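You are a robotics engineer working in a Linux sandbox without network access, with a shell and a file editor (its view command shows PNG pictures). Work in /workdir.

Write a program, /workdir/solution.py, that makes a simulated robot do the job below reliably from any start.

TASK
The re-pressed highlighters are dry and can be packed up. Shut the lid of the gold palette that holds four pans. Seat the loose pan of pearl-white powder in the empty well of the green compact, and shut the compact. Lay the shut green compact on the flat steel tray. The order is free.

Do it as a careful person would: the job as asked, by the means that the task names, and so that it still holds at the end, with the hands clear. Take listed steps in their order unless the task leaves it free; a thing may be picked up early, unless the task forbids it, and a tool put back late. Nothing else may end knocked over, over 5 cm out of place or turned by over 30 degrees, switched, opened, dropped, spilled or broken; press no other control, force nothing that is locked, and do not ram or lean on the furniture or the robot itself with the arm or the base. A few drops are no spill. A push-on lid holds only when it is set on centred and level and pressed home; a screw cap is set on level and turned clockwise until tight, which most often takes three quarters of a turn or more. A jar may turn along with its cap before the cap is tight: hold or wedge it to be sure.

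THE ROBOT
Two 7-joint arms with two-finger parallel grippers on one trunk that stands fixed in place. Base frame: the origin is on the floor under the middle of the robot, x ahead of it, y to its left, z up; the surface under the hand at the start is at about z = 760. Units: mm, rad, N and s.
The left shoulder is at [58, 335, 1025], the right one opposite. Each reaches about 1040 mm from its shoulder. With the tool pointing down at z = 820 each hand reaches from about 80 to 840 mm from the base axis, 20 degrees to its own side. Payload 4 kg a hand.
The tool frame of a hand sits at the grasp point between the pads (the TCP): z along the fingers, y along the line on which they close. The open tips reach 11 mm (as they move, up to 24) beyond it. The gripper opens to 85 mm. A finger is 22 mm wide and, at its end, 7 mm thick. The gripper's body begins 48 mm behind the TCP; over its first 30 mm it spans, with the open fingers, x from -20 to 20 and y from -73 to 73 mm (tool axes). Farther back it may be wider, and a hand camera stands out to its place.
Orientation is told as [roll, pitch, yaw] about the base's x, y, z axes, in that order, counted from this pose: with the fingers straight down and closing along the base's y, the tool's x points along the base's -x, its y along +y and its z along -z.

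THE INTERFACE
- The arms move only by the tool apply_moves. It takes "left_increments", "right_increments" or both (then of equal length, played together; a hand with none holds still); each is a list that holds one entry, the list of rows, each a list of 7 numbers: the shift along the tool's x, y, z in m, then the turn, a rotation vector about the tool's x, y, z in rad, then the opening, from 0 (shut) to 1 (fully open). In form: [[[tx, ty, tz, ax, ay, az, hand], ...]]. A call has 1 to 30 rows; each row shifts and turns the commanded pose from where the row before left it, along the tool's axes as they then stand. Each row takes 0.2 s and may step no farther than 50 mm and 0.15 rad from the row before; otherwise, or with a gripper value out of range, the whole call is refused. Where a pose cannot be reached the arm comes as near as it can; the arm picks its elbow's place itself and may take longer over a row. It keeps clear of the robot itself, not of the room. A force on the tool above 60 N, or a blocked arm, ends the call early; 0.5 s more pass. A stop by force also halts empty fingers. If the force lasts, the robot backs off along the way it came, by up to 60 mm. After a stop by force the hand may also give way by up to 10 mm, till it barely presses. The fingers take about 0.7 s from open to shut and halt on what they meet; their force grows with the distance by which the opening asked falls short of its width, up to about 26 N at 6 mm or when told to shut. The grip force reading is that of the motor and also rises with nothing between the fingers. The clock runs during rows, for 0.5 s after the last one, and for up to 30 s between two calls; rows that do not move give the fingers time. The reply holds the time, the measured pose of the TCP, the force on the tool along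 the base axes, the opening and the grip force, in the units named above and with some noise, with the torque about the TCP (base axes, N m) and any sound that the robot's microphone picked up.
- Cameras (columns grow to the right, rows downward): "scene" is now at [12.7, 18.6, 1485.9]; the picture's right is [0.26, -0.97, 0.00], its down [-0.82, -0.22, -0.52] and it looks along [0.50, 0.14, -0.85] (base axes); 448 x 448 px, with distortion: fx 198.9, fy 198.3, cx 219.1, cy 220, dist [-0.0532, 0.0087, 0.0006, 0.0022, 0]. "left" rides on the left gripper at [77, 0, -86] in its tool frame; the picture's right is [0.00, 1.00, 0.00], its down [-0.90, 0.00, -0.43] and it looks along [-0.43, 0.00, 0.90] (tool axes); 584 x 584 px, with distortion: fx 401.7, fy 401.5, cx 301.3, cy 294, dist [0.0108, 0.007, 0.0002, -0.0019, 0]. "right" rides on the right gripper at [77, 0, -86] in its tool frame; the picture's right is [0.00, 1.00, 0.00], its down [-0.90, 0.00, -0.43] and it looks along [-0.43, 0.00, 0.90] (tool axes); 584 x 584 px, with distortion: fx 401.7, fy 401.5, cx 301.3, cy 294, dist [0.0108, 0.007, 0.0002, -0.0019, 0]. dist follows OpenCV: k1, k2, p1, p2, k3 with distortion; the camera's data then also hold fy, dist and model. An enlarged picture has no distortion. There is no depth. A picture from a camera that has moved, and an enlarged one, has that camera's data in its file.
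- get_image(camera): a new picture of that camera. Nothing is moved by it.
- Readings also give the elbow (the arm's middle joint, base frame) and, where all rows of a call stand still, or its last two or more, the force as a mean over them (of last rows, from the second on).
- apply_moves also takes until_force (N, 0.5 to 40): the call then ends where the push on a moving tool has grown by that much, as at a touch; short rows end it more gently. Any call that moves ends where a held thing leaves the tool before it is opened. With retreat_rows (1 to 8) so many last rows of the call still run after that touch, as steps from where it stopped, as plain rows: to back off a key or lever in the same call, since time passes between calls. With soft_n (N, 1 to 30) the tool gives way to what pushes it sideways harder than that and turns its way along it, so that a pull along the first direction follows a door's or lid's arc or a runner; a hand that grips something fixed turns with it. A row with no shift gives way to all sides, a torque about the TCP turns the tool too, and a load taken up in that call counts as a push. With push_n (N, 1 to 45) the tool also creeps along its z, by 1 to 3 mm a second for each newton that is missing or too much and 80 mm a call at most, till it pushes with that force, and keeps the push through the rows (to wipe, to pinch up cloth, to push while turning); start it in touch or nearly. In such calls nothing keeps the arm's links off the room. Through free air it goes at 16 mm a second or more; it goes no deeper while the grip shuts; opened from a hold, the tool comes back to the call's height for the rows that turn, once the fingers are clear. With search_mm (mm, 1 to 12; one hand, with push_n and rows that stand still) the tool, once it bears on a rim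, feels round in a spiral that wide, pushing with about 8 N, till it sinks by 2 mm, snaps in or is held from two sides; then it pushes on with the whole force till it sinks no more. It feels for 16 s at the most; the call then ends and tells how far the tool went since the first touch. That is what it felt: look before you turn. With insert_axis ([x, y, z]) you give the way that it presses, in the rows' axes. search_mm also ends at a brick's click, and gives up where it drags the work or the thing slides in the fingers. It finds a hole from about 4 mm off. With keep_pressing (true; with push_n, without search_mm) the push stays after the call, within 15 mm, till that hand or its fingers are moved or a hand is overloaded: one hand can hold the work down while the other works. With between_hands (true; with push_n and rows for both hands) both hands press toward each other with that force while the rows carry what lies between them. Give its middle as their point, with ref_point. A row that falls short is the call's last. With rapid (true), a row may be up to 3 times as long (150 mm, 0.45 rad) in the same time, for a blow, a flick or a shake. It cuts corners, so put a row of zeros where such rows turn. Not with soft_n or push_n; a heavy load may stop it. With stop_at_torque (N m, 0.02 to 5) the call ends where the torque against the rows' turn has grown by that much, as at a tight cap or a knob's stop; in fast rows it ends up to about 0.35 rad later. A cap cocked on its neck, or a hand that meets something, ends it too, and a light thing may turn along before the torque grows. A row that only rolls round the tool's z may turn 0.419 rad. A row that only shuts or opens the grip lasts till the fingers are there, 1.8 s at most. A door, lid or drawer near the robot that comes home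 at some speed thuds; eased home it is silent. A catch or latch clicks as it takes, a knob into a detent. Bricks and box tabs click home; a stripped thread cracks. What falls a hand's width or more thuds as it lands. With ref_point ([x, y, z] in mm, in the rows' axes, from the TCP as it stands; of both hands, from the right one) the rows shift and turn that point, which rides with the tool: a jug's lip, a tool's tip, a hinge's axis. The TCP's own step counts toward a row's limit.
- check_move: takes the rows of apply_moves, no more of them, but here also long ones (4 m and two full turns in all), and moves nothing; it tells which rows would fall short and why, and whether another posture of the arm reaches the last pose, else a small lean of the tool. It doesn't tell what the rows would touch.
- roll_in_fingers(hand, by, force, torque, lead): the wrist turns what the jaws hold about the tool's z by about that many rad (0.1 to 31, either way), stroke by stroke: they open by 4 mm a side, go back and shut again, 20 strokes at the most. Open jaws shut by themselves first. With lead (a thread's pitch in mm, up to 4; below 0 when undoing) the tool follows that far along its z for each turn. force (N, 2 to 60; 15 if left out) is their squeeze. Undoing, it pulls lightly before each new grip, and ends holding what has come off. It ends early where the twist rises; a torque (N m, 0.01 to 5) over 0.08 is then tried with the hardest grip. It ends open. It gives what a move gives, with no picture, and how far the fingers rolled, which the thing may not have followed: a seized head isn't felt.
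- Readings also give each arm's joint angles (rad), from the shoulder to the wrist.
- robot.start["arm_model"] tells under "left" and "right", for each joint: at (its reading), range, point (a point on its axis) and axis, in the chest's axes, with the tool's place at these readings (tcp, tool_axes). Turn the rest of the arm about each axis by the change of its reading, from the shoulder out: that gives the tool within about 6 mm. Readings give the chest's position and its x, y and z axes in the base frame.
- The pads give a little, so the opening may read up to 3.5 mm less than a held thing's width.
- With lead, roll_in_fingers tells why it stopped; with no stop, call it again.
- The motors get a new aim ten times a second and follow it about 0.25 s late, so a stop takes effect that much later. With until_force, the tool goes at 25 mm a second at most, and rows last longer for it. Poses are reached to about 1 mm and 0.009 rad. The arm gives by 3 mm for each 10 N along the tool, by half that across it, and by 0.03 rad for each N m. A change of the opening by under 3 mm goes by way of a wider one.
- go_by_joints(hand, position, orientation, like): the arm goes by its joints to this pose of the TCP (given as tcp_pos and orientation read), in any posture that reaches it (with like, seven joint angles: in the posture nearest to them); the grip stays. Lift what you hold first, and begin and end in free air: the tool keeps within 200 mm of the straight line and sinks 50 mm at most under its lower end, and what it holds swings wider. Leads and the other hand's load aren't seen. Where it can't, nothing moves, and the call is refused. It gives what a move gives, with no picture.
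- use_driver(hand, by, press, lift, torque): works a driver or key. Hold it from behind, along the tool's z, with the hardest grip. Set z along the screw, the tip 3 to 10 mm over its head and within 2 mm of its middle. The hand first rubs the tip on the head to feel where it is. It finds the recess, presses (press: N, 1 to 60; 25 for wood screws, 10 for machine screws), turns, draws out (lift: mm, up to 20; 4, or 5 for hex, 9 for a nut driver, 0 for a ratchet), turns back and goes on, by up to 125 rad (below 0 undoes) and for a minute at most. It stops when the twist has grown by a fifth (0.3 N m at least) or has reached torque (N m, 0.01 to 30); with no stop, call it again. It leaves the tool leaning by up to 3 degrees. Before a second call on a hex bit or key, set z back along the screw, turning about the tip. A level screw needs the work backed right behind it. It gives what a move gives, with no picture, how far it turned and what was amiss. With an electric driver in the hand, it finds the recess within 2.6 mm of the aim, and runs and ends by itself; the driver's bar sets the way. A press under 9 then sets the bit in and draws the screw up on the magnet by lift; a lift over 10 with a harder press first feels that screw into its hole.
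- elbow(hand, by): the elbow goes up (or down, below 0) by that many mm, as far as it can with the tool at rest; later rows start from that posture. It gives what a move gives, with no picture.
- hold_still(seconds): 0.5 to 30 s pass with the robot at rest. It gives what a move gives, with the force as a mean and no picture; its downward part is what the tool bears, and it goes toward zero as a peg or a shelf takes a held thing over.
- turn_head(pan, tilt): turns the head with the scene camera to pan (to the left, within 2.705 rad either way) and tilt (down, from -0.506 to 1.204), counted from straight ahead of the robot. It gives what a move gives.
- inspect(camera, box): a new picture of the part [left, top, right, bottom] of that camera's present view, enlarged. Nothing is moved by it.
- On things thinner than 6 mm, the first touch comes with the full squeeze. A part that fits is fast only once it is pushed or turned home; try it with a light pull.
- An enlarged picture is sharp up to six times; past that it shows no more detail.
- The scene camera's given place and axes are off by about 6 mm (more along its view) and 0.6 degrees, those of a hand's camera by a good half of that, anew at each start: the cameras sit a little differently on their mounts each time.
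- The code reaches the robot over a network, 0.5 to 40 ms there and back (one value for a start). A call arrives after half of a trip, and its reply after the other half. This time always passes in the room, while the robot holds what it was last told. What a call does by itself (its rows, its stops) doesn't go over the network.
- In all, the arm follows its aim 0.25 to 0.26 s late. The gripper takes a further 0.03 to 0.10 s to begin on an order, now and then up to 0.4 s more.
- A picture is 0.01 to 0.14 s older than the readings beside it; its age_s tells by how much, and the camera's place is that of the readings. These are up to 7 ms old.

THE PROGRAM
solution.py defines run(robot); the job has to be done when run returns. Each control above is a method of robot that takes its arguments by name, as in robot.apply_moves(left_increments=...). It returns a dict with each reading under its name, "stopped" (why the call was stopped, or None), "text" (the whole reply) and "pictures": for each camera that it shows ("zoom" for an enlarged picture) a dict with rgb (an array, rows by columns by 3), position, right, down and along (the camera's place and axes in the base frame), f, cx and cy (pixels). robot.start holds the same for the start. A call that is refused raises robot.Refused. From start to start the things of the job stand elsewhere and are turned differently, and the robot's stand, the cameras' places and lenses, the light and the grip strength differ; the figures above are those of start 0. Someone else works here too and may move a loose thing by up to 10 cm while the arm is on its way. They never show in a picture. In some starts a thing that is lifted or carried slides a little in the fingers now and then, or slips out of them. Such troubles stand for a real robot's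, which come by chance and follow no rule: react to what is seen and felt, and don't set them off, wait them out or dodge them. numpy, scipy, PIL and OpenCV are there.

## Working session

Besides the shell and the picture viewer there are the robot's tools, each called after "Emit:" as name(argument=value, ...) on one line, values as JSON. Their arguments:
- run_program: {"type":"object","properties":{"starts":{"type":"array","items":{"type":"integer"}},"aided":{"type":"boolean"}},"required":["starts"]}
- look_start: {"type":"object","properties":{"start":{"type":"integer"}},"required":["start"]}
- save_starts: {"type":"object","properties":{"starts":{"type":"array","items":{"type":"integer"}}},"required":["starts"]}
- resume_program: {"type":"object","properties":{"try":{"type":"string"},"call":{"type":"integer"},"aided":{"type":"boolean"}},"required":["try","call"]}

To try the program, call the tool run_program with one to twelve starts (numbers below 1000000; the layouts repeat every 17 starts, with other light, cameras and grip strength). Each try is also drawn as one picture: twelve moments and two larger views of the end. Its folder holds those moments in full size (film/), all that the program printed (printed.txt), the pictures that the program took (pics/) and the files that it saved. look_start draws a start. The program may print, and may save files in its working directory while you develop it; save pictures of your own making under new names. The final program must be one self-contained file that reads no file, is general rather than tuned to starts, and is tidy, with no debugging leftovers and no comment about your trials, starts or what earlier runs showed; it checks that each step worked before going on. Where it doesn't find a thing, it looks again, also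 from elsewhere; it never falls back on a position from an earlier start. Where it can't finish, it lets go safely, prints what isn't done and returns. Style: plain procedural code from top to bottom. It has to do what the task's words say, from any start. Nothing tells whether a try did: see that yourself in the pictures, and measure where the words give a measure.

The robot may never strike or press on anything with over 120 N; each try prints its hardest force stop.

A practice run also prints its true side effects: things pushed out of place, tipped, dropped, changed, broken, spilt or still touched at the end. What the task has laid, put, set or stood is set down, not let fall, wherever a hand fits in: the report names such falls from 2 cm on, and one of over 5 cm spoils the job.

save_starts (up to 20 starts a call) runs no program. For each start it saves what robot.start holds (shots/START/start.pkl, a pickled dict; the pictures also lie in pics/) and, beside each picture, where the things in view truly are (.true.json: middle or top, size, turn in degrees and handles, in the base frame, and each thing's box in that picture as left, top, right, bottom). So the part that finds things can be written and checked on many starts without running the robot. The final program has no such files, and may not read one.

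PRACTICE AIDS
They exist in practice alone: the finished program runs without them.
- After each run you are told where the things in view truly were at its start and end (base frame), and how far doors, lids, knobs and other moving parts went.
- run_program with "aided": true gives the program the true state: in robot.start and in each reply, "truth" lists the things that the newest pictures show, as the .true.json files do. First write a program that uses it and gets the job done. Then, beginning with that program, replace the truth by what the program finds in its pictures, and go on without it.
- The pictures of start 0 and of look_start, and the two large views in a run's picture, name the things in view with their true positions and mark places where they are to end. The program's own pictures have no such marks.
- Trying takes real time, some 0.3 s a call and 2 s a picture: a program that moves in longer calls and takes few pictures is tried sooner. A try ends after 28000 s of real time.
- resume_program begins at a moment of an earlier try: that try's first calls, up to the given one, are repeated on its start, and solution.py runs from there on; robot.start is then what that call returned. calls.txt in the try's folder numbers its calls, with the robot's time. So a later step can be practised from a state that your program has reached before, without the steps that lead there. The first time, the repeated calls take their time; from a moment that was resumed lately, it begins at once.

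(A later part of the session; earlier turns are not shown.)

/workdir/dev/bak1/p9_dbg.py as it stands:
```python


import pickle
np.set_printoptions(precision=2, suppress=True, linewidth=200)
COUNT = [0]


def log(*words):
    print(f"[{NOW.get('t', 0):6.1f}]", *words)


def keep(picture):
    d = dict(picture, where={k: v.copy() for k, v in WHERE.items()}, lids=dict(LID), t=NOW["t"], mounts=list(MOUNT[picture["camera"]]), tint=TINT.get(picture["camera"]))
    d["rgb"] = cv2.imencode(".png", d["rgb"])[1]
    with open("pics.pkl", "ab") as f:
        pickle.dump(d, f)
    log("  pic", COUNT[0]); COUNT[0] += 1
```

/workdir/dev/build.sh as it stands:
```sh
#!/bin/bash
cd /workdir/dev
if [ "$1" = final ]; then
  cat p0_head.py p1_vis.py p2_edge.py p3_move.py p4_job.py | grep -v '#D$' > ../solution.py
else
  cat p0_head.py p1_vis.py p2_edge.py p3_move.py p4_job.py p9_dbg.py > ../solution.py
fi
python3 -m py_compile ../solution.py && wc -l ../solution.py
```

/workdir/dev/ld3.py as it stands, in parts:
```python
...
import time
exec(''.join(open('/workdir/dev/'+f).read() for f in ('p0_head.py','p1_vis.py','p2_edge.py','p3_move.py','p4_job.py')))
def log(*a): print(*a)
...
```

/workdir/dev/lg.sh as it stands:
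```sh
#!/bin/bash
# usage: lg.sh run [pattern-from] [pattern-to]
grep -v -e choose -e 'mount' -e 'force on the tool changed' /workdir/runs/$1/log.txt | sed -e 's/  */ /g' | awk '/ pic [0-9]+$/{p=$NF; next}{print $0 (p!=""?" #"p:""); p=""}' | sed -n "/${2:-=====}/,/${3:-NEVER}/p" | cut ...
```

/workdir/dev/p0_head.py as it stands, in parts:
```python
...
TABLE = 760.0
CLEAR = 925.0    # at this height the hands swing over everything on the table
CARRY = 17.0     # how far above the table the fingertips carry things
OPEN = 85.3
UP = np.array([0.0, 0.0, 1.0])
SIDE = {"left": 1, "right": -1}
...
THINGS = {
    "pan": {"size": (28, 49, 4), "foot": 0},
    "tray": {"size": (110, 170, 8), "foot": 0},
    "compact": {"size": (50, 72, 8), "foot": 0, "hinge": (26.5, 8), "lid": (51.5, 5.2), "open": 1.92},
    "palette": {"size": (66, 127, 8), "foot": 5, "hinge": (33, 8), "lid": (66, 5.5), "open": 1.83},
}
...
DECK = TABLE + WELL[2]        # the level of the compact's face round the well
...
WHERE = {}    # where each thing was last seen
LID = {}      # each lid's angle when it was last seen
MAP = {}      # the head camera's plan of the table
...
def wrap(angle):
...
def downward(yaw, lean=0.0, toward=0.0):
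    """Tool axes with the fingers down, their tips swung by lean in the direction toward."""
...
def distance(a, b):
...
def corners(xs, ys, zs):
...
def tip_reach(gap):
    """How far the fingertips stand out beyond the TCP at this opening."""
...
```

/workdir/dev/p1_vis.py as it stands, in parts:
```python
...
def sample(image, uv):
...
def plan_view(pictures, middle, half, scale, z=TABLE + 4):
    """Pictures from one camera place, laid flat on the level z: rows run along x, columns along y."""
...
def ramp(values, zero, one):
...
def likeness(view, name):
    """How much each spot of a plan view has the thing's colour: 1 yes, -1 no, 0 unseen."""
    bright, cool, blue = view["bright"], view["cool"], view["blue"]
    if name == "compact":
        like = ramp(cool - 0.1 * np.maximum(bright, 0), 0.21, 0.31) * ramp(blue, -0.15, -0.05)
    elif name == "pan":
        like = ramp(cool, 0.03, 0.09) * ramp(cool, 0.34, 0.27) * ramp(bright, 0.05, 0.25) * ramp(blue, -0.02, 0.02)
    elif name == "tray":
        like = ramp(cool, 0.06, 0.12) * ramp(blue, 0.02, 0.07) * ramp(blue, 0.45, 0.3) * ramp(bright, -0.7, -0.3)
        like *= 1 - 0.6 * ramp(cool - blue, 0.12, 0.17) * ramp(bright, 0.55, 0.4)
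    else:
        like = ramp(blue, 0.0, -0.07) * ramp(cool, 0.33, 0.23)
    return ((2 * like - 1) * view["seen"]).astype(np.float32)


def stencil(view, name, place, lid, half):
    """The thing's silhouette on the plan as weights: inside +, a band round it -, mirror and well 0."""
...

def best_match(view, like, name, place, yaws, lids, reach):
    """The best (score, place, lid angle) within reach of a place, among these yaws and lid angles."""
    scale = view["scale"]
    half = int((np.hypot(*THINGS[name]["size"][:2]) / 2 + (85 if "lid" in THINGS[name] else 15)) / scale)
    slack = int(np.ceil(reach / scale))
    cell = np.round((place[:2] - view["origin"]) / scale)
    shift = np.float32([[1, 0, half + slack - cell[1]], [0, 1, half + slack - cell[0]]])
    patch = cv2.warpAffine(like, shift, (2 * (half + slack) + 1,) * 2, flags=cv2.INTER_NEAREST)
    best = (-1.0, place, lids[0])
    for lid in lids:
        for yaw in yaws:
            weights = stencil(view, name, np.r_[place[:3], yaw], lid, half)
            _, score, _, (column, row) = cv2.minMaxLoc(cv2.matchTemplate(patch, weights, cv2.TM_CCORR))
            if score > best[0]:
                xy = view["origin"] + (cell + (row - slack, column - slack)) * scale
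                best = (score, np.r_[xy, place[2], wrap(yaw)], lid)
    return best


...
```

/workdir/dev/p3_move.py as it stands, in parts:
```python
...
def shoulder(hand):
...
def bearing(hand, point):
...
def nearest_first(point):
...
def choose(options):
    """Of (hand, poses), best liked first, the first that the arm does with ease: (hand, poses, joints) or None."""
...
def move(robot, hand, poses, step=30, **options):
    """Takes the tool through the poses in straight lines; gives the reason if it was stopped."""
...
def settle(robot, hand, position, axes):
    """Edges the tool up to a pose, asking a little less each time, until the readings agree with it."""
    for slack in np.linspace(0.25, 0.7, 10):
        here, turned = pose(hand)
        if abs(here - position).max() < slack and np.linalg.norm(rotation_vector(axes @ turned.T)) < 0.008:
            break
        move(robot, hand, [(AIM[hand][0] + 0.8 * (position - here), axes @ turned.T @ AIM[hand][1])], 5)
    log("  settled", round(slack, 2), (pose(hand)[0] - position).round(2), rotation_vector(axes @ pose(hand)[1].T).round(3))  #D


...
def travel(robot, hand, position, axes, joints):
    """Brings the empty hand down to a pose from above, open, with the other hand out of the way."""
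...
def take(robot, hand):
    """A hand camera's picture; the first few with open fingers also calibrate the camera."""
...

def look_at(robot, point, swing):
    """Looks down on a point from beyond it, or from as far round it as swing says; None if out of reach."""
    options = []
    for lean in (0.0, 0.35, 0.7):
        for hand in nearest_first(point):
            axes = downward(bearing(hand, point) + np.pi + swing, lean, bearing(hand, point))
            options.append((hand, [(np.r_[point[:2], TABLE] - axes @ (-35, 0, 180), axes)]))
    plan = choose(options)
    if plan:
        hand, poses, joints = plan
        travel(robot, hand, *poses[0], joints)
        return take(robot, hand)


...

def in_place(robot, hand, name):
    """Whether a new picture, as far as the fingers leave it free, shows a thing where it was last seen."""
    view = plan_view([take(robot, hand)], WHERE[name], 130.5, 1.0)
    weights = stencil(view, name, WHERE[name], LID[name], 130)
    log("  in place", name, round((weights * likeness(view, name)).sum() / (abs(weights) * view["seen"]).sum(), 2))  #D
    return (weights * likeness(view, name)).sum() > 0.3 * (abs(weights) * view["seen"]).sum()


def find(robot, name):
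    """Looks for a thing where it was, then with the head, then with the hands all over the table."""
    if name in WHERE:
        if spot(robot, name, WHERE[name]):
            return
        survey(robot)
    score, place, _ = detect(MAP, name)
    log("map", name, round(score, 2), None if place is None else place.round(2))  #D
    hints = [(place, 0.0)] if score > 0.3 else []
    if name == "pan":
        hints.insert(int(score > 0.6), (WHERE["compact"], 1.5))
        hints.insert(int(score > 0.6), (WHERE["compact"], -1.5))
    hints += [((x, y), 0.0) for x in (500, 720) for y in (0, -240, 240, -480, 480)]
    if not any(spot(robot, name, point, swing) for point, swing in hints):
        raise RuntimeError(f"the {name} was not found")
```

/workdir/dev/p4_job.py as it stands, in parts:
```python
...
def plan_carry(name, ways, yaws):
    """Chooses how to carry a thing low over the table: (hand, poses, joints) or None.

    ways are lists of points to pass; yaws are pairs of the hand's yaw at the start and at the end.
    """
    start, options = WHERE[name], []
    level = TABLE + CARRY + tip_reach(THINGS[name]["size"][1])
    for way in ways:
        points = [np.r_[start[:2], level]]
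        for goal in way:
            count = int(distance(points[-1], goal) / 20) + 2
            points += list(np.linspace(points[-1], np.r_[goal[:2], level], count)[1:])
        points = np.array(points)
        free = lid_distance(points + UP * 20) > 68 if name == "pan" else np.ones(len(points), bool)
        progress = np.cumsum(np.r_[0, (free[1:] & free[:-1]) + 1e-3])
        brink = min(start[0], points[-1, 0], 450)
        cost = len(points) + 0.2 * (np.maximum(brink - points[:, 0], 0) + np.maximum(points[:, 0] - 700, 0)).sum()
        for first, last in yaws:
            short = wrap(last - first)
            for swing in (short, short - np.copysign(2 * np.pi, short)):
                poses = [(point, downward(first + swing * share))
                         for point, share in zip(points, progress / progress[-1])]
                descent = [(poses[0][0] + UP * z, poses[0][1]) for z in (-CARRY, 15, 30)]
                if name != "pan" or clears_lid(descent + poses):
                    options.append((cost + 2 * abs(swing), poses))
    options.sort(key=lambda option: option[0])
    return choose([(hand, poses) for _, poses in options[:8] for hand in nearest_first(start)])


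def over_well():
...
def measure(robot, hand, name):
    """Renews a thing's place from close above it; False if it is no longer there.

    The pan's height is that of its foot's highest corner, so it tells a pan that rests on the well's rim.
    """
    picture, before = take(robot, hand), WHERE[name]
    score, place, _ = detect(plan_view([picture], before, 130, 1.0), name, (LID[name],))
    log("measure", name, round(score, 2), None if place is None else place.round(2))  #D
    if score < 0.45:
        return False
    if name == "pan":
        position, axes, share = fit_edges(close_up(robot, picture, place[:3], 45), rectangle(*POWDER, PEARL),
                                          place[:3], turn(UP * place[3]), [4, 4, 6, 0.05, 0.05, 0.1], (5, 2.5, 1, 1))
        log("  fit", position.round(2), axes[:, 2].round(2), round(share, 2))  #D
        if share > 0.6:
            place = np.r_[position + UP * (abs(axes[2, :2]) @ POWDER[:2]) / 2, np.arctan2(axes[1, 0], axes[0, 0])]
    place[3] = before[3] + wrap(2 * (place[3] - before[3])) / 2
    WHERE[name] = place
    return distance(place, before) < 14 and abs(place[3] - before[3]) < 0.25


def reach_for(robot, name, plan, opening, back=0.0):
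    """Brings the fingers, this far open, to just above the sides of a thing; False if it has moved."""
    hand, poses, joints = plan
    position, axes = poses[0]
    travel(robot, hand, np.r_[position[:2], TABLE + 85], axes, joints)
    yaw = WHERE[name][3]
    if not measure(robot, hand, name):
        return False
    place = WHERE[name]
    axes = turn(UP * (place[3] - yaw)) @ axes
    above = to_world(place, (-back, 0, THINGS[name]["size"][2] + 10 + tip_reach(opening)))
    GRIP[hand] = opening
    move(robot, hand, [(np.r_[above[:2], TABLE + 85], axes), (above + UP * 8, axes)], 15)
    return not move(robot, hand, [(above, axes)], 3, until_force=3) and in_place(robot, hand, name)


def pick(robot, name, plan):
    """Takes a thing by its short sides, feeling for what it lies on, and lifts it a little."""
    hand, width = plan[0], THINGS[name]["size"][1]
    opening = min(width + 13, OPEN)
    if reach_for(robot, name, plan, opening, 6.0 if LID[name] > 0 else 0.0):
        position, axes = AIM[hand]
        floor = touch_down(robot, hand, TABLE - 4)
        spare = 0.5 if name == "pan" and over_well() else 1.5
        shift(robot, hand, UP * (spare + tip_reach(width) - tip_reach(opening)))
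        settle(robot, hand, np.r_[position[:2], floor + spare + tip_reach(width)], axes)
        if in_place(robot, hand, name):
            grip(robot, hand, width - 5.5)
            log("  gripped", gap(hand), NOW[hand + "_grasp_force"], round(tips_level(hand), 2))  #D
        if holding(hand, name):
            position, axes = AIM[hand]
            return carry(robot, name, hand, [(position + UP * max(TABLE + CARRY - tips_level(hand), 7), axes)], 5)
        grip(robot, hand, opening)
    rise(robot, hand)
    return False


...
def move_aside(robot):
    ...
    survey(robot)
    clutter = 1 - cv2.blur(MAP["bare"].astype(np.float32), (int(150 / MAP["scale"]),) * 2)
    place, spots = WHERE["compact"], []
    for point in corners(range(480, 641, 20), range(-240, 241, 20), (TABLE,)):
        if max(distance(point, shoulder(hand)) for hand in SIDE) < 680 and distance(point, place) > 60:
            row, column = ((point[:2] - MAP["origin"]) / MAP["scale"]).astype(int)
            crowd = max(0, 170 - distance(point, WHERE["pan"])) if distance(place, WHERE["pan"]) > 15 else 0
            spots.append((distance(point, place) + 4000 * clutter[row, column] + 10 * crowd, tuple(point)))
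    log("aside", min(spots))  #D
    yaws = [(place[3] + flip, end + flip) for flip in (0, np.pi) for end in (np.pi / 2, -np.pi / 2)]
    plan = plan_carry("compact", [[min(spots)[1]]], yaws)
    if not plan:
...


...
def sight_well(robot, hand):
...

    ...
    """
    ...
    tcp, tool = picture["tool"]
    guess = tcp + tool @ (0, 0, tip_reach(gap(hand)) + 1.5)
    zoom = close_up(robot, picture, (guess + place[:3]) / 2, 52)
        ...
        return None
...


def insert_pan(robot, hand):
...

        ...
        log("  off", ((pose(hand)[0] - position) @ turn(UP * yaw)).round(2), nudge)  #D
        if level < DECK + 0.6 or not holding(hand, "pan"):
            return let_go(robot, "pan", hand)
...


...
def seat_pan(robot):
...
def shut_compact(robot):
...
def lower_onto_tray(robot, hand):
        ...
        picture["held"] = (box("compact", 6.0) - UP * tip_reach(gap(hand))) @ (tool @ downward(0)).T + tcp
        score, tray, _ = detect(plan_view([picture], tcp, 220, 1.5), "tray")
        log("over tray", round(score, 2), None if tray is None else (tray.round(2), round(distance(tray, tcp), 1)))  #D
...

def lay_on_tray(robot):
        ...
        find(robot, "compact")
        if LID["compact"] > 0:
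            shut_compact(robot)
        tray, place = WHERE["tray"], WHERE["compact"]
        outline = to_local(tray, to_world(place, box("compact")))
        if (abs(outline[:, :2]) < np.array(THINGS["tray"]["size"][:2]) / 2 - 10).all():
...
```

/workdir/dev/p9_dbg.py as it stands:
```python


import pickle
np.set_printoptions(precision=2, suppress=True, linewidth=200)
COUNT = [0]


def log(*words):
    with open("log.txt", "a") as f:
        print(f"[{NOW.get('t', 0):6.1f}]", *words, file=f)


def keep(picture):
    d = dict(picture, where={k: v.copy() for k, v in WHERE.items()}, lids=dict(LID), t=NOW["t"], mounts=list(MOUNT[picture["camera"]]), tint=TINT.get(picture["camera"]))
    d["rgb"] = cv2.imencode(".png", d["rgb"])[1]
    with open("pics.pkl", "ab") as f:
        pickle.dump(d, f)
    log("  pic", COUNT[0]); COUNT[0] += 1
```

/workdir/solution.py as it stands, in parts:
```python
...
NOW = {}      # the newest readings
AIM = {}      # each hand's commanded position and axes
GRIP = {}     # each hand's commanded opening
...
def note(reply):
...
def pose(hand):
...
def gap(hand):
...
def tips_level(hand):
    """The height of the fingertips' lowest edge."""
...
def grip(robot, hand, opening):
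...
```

View /workdir/dev/m0.png

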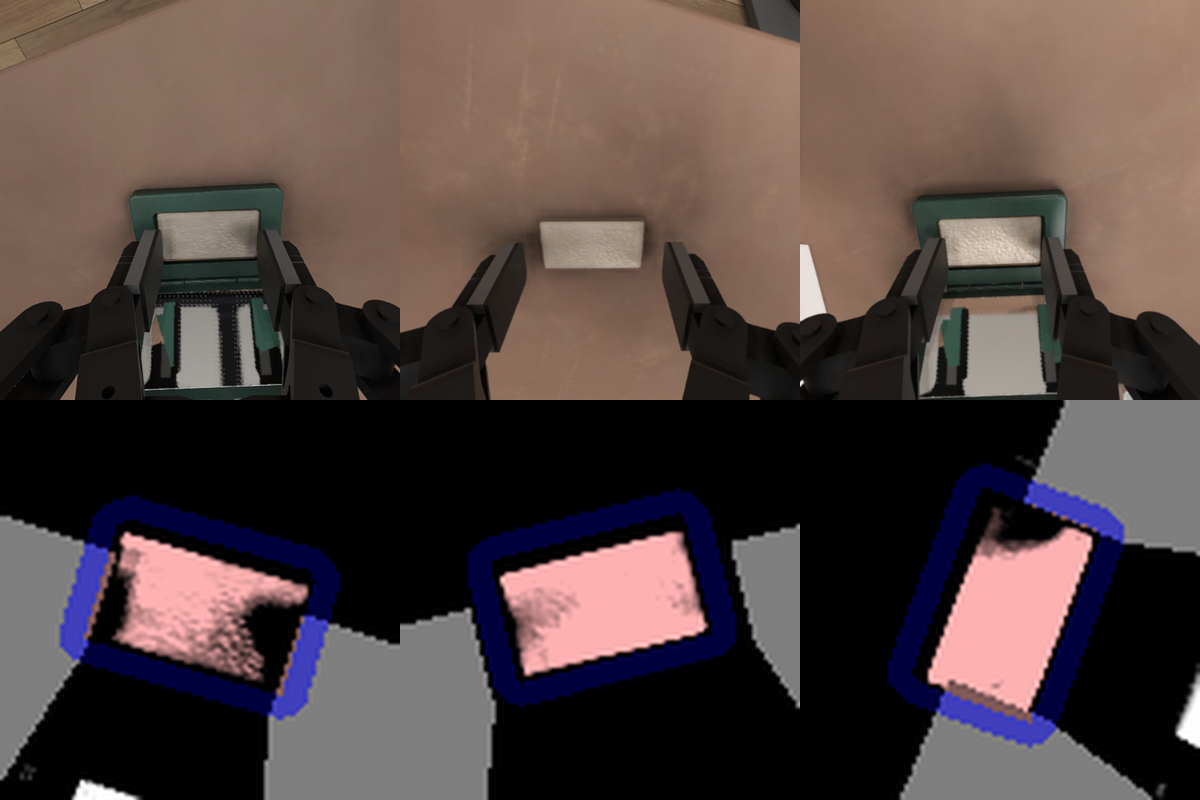

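```bash
cd /workdir; awk '$2>68 && $2<82' runs/010_start24/calls.txt; cd dev; ./build.sh; cat > x2.py <<'E'

def run(robot):
    note(robot.start); h='right'
    AIM[h]=pose(h); GRIP[h]=62
    def show(tag): print(tag,NOW['t'],pose(h)[0],NOW[h+'_orientation'],gap(h),round(tips_level(h),2),NOW[h+'_ft_force'],NOW[h+'_grasp_force'],NOW[h+'_joint angles'])
    show('start')
    for k in range(2):
        note(robot.hold_still(seconds=0.5)); show('still')
    for g in (58,54,50,46,43.5):
        grip(robot,h,g); show('grip')
E
cat x2.py >> ../solution.py; python3 ld3.py 010_start24 7 13
```

```text
34 68.4 s apply_moves
35 69.7 s apply_moves
36 69.7 s get_image
37 73.8 s apply_moves
38 74.7 s apply_moves
39 75.6 s apply_moves
40 76.5 s apply_moves
41 77.4 s apply_moves
42 78.3 s apply_moves
43 78.3 s get_image
44 79.7 s apply_moves
45 81.2 s apply_moves
1103 ../solution.py
```

View /workdir/dev/m0.png

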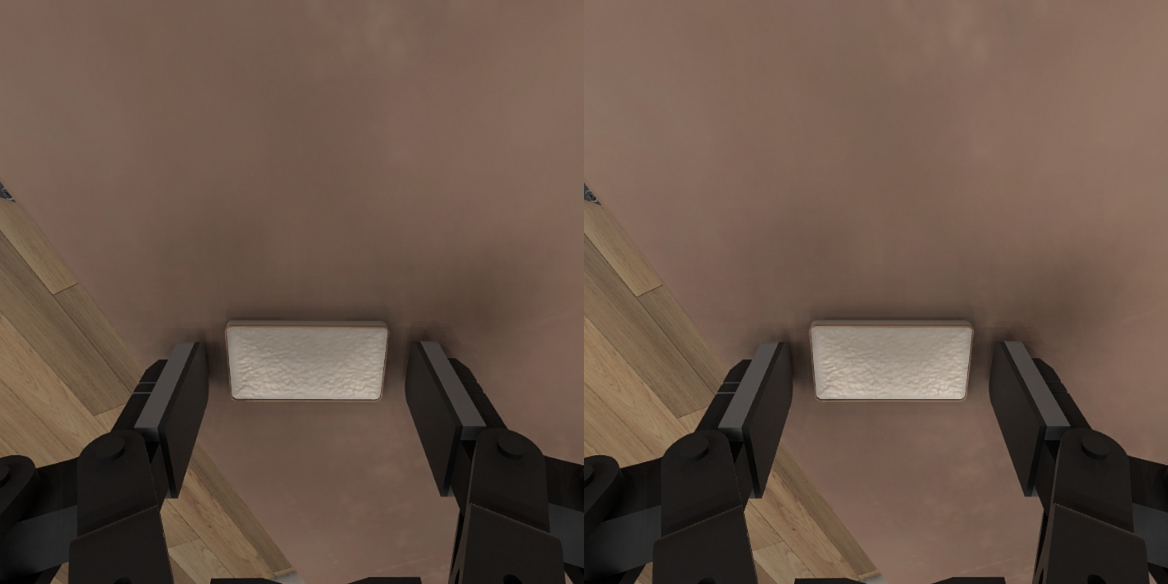

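Emit:
resume_program(try="010_start24", call=42, aided=true)

```text
start 24: the program ran to its end; ended at 90 s after 7 calls; force stops 0; side effects: pan pearl is still touched; picture: runs/011_start24/film.png
truly, at the start (base frame, mm): palette lid middle [840.0, 13.0, 804.0], turned to 105.0 degrees (shut 0.0, open 180.0); pearl highlighter pan middle [461.0, -337.0, 762.0], turned 155.0 degrees; well of the compact top [507.0, -188.0, 763.0], turned -105.0 degrees; compact lid middle [544.0, -198.0, 792.0], turned to 110.1 degrees (shut 0.0, open 110.0); powder compact middle [507.0, -188.0, 764.0], turned -105.0 degrees; drying tray top [506.0, 59.0, 761.0], turned -143.0 degrees; drying tray middle [506.0, 59.0, 764.0], turned -143.0 degrees; peach highlighter pan middle [792.0, 54.0, 771.0], turned -87.0 degrees; lipstick cap middle [835.0, 185.0, 775.0], turned 86.0 degrees; silicone applicator brush middle [842.0, 219.0, 769.0], turned 0.0 degrees; copper highlighter pan middle [823.0, 56.0, 771.0], turned -87.0 degrees; makeup spatula middle [836.0, 235.0, 767.0], turned -1.0 degrees; highlighter palette middle [838.0, 57.0, 770.0], turned -87.0 degrees; ribbed hand towel middle [848.0, 100.0, 763.0], its own corners [[705.0, 273.0, 763.0], [715.0, -76.0, 763.0], [974.0, -88.0, 763.0], [970.0, 283.0, 763.0]], 100% lying open; lipstick middle [869.0, 182.0, 775.0], turned 86.0 degrees; bronze highlighter pan middle [853.0, 58.0, 771.0], turned -87.0 degrees
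truly, at the end (base frame, mm): palette lid middle [838.0, 57.0, 776.0], turned to -0.0 degrees (shut 0.0, open 180.0); pearl highlighter pan middle [461.0, -337.0, 762.0], turned 155.0 degrees; well of the compact top [507.0, -188.0, 763.0], turned -105.0 degrees; compact lid middle [544.0, -198.0, 792.0], turned to 110.1 degrees (shut 0.0, open 110.0); powder compact middle [507.0, -188.0, 764.0], turned -105.0 degrees; drying tray top [506.0, 59.0, 761.0], turned -143.0 degrees; sticky note middle [550.0, 600.0, 760.0], its own corners [[512.0, 635.0, 760.0], [515.0, 562.0, 760.0], [588.0, 564.0, 760.0], [585.0, 638.0, 760.0]], 100% lying open; sticky note middle [550.0, 700.0, 760.0], its own corners [[511.0, 734.0, 760.0], [516.0, 661.0, 760.0], [589.0, 665.0, 760.0], [584.0, 739.0, 760.0]], 100% lying open; sponge middle [740.0, -600.0, 776.0]; paper towel middle [823.0, -205.0, 761.0], its own corners [[802.0, -127.0, 764.0], [747.0, -233.0, 760.0], [845.0, -283.0, 760.0], [899.0, -177.0, 761.0]], 100% lying open; pan tamper middle [850.0, -345.0, 789.0], turned -75.0 degrees; drying tray middle [506.0, 59.0, 764.0], turned -143.0 degrees
truly, parts that move: palette lid turns from 0 (shut) to 180 (open) degrees: 105 at the start, -0 to 105 on the way, -0 at the end; compact lid turns from 0 (shut) to 110 (open) degrees: 110.1 at the start, 110.1 to 110.1 on the way, 110.1 at the end
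start 78.3 [ 460.9 -337.   782.8] [-0.005, -0.002, -1.995] 62.2 764.26 [-0.5, -0.9, 0.1] 0.0 [-0.037, 0.628, -0.021, 1.995, 0.024, 0.524, 1.145]
still 79.3 [ 461.1 -337.   783.3] [-0.003, -0.002, -1.995] 62.2 764.76 [0.0, -0.3, 0.0] 0.0 [-0.037, 0.627, -0.021, 1.995, 0.024, 0.525, 1.145]
still 80.3 [ 461.1 -337.   783.2] [-0.005, -0.002, -1.995] 62.2 764.66 [0.5, 0.1, 0.4] 0.0 [-0.037, 0.627, -0.021, 1.995, 0.024, 0.525, 1.145]
grip 81.4 [ 461.1 -337.   783.2] [-0.003, -0.002, -1.995] 58.5 763.82 [0.2, -0.1, 0.7] 0.0 [-0.037, 0.627, -0.021, 1.995, 0.024, 0.525, 1.145]
grip 82.5 [ 461.1 -337.   783.2] [-0.003, -0.002, -1.995] 54.3 762.95 [-0.7, 0.3, 0.0] 0.1 [-0.037, 0.627, -0.021, 1.995, 0.024, 0.525, 1.145]
grip 83.6 [ 461.1 -337.   783.2] [-0.003, -0.002, -1.995] 50.4 762.23 [-0.2, 0.8, -0.3] 0.1 [-0.037, 0.627, -0.021, 1.995, 0.024, 0.525, 1.145]
grip 89.3 [ 461.3 -337.   785.2] [-0.001, -0.002, -1.995] 46.6 763.61 [-0.8, -0.2, 4.4] 0.2 [-0.035, 0.621, -0.021, 1.995, 0.024, 0.527, 1.145]
grip 90.4 [ 461.8 -337.   785.7] [0.0, 0.0, -1.995] 43.1 763.59 [0.7, 0.0, 5.0] 0.1 [-0.035, 0.62, -0.021, 1.997, 0.024, 0.525, 1.145]
```

```bash
cd /workdir/dev; cat > ed.py <<'E'
def sub(f,a,b,n=1):
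    f='/workdir/dev/'+f
    s=open(f).read(); assert s.count(a)>=1,(f,a); s=s.replace(a,b) if n==0 else s.replace(a,b,n); open(f,'w').write(s)
def between(f,a,b,new):
    f='/workdir/dev/'+f
    s=open(f).read(); i=s.index(a); j=s.index(b,i) if b else len(s); open(f,'w').write(s[:i]+new+s[j:])
E
python3 - <<'E'
from ed import *
sub('p0_head.py','''CARRY = 17.0     # how far above the table the fingertips carry things
''','''CARRY = {"pan": 17.0, "compact": 28.0}    # how far above the table the fingertips carry things
''')
between('p1_vis.py','def best_match(',None,'''def best_match(views, likes, name, place, yaws, lids, reach):
    """The best (score, place, lid angle) within reach of a place, among these yaws and lid angles."""
    scale, origin = views[0]["scale"], views[0]["origin"]
    half = int((np.hypot(*THINGS[name]["size"][:2]) / 2 + (85 if "lid" in THINGS[name] else 15)) / scale)
    slack = int(np.ceil(reach / scale))
    cell = np.round((place[:2] - origin) / scale)
    shift = np.float32([[1, 0, half + slack - cell[1]], [0, 1, half + slack - cell[0]]])
    patches = [cv2.warpAffine(like, shift, (2 * (half + slack) + 1,) * 2, flags=cv2.INTER_NEAREST) for like in likes]
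    best = (-1.0, place, lids[0])
    for lid in lids:
        for yaw in yaws:
            scores = [cv2.matchTemplate(patch, stencil(view, name, np.r_[place[:3], yaw], lid, half), cv2.TM_CCORR)
                      for view, patch in zip(views, patches)]
            _, score, _, (column, row) = cv2.minMaxLoc(np.mean(scores, axis=0))
            if score > best[0]:
                xy = origin + (cell + (row - slack, column - slack)) * scale
                best = (score, np.r_[xy, place[2], wrap(yaw)], lid)
    return best


def detect(views, name, lids=None):
    """Searches plan views of one patch of table for a thing and gives the best (score, place, lid angle)."""
    thing, scale = THINGS[name], views[0]["scale"]
    lids = lids or ((thing["open"], 1.1, 0.0) if "lid" in thing else (0.0,))
    likes = [likeness(view, name) for view in views]
    size = np.sqrt(thing["size"][0] * thing["size"][1])
    mass = np.maximum(likes, 0).mean(0)
    peaks = cv2.blur(mass, (int(0.8 * size / scale),) * 2) - 0.8 * cv2.blur(mass, (int(2.2 * size / scale),) * 2)
    rough = []
    for _ in range(8 if name == "pan" else 3):
        _, strength, _, (column, row) = cv2.minMaxLoc(peaks)
        if strength < 0.1:
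            break
        cv2.circle(peaks, (column, row), int(size / scale), 0, -1)
        seed = np.r_[views[0]["origin"] + np.array([row, column]) * scale, TABLE + thing["foot"], 0]
        for lid in lids:
            for yaws in np.linspace(0, 2 * np.pi, 32, endpoint=False).reshape(4, 8)[:4 if lid else 2]:
                rough.append(best_match(views, likes, name, seed, yaws, (lid,), 0.8 * size))
    best, steps = (-1.0, None, 0.0), np.arange(-2, 3)
    for score, place, lid in sorted(rough, key=lambda match: -match[0])[:5]:
        for step in (0.07, 0.03, 0.012):
            score, place, lid = best_match(views, likes, name, place, place[3] + step * steps, (lid,), 10)
            if lid:
                score, place, lid = best_match(views, likes, name, place, place[3:], lid + 2 * step * steps, 10)
        best = max(best, (score, place, lid), key=lambda match: match[0])
    return best
''')
between('p3_move.py','def look_at(','def in_place(','''def look_at(robot, point, yaw):
    """Looks down on a point with a hand at this yaw; gives the picture, or None if it is out of reach."""
    options = []
    for lean in (0.0, 0.35, 0.7):
        for hand in nearest_first(point):
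            axes = downward(yaw, lean, bearing(hand, point))
            options.append((hand, [(np.r_[point[:2], TABLE] - axes @ (-35, 0, 180), axes)]))
    plan = choose(options)
    if plan:
        hand, poses, joints = plan
        travel(robot, hand, *poses[0], joints)
        return take(robot, hand)


def spot(robot, name, point, swing=0.0):
    """Looks for a thing round a point, and again from other sides if the view leaves doubt.

    A mirror can make a lid pass for the body, so a thing with a lid is also seen from both sides of its hinge.
    """
    for further in (0.0, 1.5, -1.5):
        picture = look_at(robot, point, bearing(nearest_first(point)[0], point) + np.pi + swing + further)
        if picture is None:
            return False
        score, place, lid = detect([plan_view([picture], point, 240, 1.5)], name)
        log("spot", name, round(score, 2), None if place is None else place.round(2), round(lid, 2))  #D
        if score < 0.4:
            return False
        centred, point = distance(place, point) < 70, place
        if centred and "lid" in THINGS[name]:
            pictures = [picture] + [look_at(robot, point, point[3] + flip) for flip in (0, np.pi)]
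            score, place, lid = detect([plan_view([p], point, 180, 1.5) for p in pictures if p], name)
            log("  joint", name, round(score, 2), None if place is None else place.round(2), round(lid, 2), sum(p is not None for p in pictures))  #D
        if centred and score > 0.55:
            WHERE[name], LID[name] = place, lid
            return True
    return False


''')
sub('p3_move.py','detect(MAP, name)','detect([MAP], name)')
sub('p3_move.py','> 0.3 * (abs(weights)','> 0.2 * (abs(weights)')
sub('p3_move.py','''axes @ turned.T @ AIM[hand][1])], 5)''','''axes @ turned.T @ AIM[hand][1])] * 3, 5)''')
sub('p3_move.py','''def look_at(''','''def clutter(points, span):
    """The share of the table round each point, over span mm, that is not bare on the head camera's plan."""
    covered = 1 - cv2.blur(MAP["bare"].astype(np.float32), (int(span / MAP["scale"]),) * 2)
    return sample(covered, ((points[:, :2] - MAP["origin"]) / MAP["scale"])[None, :, ::-1])[0]


def look_at(''')
sub('p4_job.py','detect(plan_view([picture], before, 130, 1.0), name','detect([plan_view([picture], before, 130, 1.0)], name')
sub('p4_job.py','detect(plan_view([picture], tcp, 220, 1.5), "tray")','detect([plan_view([picture], tcp, 220, 1.5)], "tray")')
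sub('p4_job.py','level = TABLE + CARRY +','level = TABLE + CARRY[name] +')
sub('p4_job.py','for z in (-CARRY, 15, 30)','for z in (-CARRY[name], 15, 30)')
sub('p4_job.py','max(TABLE + CARRY - tips','max(TABLE + CARRY[name] - tips')
sub('p4_job.py','''        cost = len(points) + 0.2 * (np.maximum(brink - points[:, 0], 0) + np.maximum(points[:, 0] - 700, 0)).sum()
''','''        outside = np.maximum(brink - points[:, 0], 0) + np.maximum(points[:, 0] - 700, 0)
        cost = (1 + 0.2 * outside + 3 * clutter(points, 50)).sum()
''')
between('p4_job.py','''    clutter = 1 - cv2.blur''','''    plan = plan_carry("compact", [[min(spots)''','''    place, spots = WHERE["compact"], []
    points = corners(range(480, 641, 20), range(-240, 241, 20), (TABLE,))
    for point, covered in zip(points, clutter(points, 150)):
        if max(distance(point, shoulder(hand)) for hand in SIDE) < 680 and distance(point, place) > 60:
            crowd = max(0, 170 - distance(point, WHERE["pan"])) if distance(place, WHERE["pan"]) > 15 else 0
            spots.append((distance(point, place) + 4000 * covered + 10 * crowd, tuple(point)))
    log("aside", np.array(min(spots)[1]))  #D
    yaws = [(place[3] + flip, end + flip) for flip in (0, np.pi) for end in (np.pi / 2, -np.pi / 2)]
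''')
sub('p4_job.py','''    return not move(robot, hand, [(above, axes)], 3, until_force=3) and in_place(robot, hand, name)''','''    return not move(robot, hand, [(above, axes)], 3, until_force=3)''')
sub('p4_job.py','''    if reach_for(robot, name, plan, opening, 6.0 if LID[name] > 0 else 0.0):''','''    if reach_for(robot, name, plan, opening, 6.0 if LID[name] > 0 else 0.0) and in_place(robot, hand, name):''')
sub('p4_job.py','over_well() else 1.5','over_well() else 1.1')
sub('p4_job.py','''        shift(robot, hand, UP * (spare + tip_reach(width) - tip_reach(opening)))
''','''        move(robot, hand, [(AIM[hand][0] + UP * (spare + tip_reach(width) - tip_reach(opening)), axes)] * 3)
''')
sub('p4_job.py','tip_reach(gap(hand)) + 1.5)','tip_reach(gap(hand)) + 1.1)')
sub('p4_job.py','if level < DECK + 0.6 or','if level < DECK + 0.35 or')
sub('p4_job.py','''        if LID["compact"] > 0:
            shut_compact(robot)
''','''        if LID["compact"] > 0:
            seat_pan(robot)
            shut_compact(robot)
''')
sub('p1_vis.py','ramp(bright, 0.05, 0.25)','ramp(bright, -0.05, 0.15)')
E
cat t3.py; cat t4.py
```

```text
from ld2 import *
from multiprocessing import Pool
def one(r):
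    cv2.setNumThreads(1); o=r+'\n'
    P=[conv(p) for p in load(r)]; T=P[-1]['truth']
    sc=[p for p in P if p['camera']=='scene']; learn_tint(sc)
    v=plan_view(sc,(640,0),np.array([340,700]),2.0)
    for n in THINGS:
        t0=time.time(); s,pl,lid=detect(v,n); o+=f'  scene {n} {s:.2f} {err(n,pl,T)} {lid:.2f} {time.time()-t0:.1f};'
    o+='\n'; M={}
    for t in ('tray','comp high'):
        p=[p for p in P if p['tag']==t][0]; learn_tint([p]); M[p['camera']]=calibrate(p)[0]
    for p in P:
        n={'pal':'palette','tra':'tray','com':'compact','pan':'pan'}.get(p['tag'][:3])
        if n and 'dist' in p:
            v=plan_view([remounted(p,M[p['camera']])],true_place(T,n),220,1.5)
            t0=time.time(); s,pl,lid=detect(v,n); o+=f"  {p['tag']} {s:.2f} {err(n,pl,T)} {lid:.2f} {time.time()-t0:.1f};"
    return o
print('\n'.join(Pool(6).map(one,RUNS)))
import sys,time; sys.path.insert(0,'/workdir')
from solution import *
import solution as S
from tr import *
for s in range(17):
    T=truth(s); st=start(s); read_arms(st); print('start',s)
    try:
        for n,k in (('pan','pearl highlighter pan'),('compact','powder compact'),('tray','drying tray')):
            t=T[k]; WHERE[n]=np.array([*t['centre'][:2],760,wrap(np.radians(t['yaw']+90))])
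    except KeyError: pass
    LID['compact']=1.92
    t0=time.time(); p=plan_pan(); print('   pan',p and len(p[1]),round(time.time()-t0,1))
    place,tray=WHERE['compact'],WHERE['tray']
    t0=time.time(); p=plan_carry("compact", [[tray]], [(place[3] + a, tray[3] + b) for a in (0, np.pi) for b in (0, np.pi)]); print('   tray',p and len(p[1]),round(time.time()-t0,1))
```

```bash
cd /workdir/dev; ./build.sh; cat > sm.sh <<'E'
#!/bin/bash
# compact summary of runs matching a prefix
for d in /workdir/runs/$1*/; do r=$(basename $d); echo "--- $r"
/workdir/dev/lg.sh $r | python3 -c "
import sys,re
out=[];sc=[];last=''
for l in sys.stdin:
    t=re.match(r'\[ *([\d.]+)\] (.*)',l.strip())
    if not t: continue
    T,x=t.group(1),t.group(2); w=x.split()
    if w[0] in('spot','measure','joint','map'): sc.append(w[0][0]+w[1][:3]+':'+w[2].lstrip('0'))
    elif w[0]=='in': sc.append('ip:'+w[3].lstrip('0'))
    elif w[0]=='touch': out.append('t'+w[1])
    elif w[0]=='gripped': out.append('G%s/%sN/%s'%tuple(w[1:4]))
    elif w[0]=='off': out.append(x)
    elif w[0]=='=====': out.append('\n '+w[1]+'@'+T)
    elif w[0]=='stopped': out.append('click' if 'click' in x else 'SLIP' if 'left the tool' in x else '!'+x[:110])
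    elif w[0] in('REFUSED','aside'): out.append(x[:100])
    elif w[0]=='over': out.append('over'+w[2]+'/'+w[-2].rstrip(')'))
    elif w[0]=='ASTRAY': out.append('astray')
print(' '.join(out).strip()); print('  ',' '.join(sc)) if '$2' else 0
"; cat $d/printed.txt; done
E
chmod +x sm.sh; ./sm.sh 010_start25 1
```

```text
1117 ../solution.py
--- 010_start25
shut_palette@17.1 click t777.84 
 seat_pan@49.2 t759.74 G49.4/11.8N/761.86 SLIP t759.89 G48.9/12.2N/761.08 SLIP t759.89 G49.3/11.6N/761.74 t768.14 off [ 0.05 0.51 -2.75] (0, 0) t767.99 
 shut_compact@218.3 click t773.2 
 lay_on_tray@277.8 t759.54 G72.1/11.9N/761.04 over0.39/2.8 t762.44
   mpal:.73 spal:.77 spal:.66 mcom:.75 scom:.77 mpan:.72 span:.79 mpan:.82 ip:.74 ip:.72 scom:.78 span:.79 span:.81 mpan:.83 ip:.75 ip:.72 scom:.77 span:.89 mpan:.86 ip:.77 ip:.75 scom:.76 span:.88 mpan:.86 ip:.67 scom:.76 scom:.74 scom:.79 mtra:.75 stra:.91 scom:.78 mcom:.85 ip:.79 ip:.75 stra:.84 scom:.84
```

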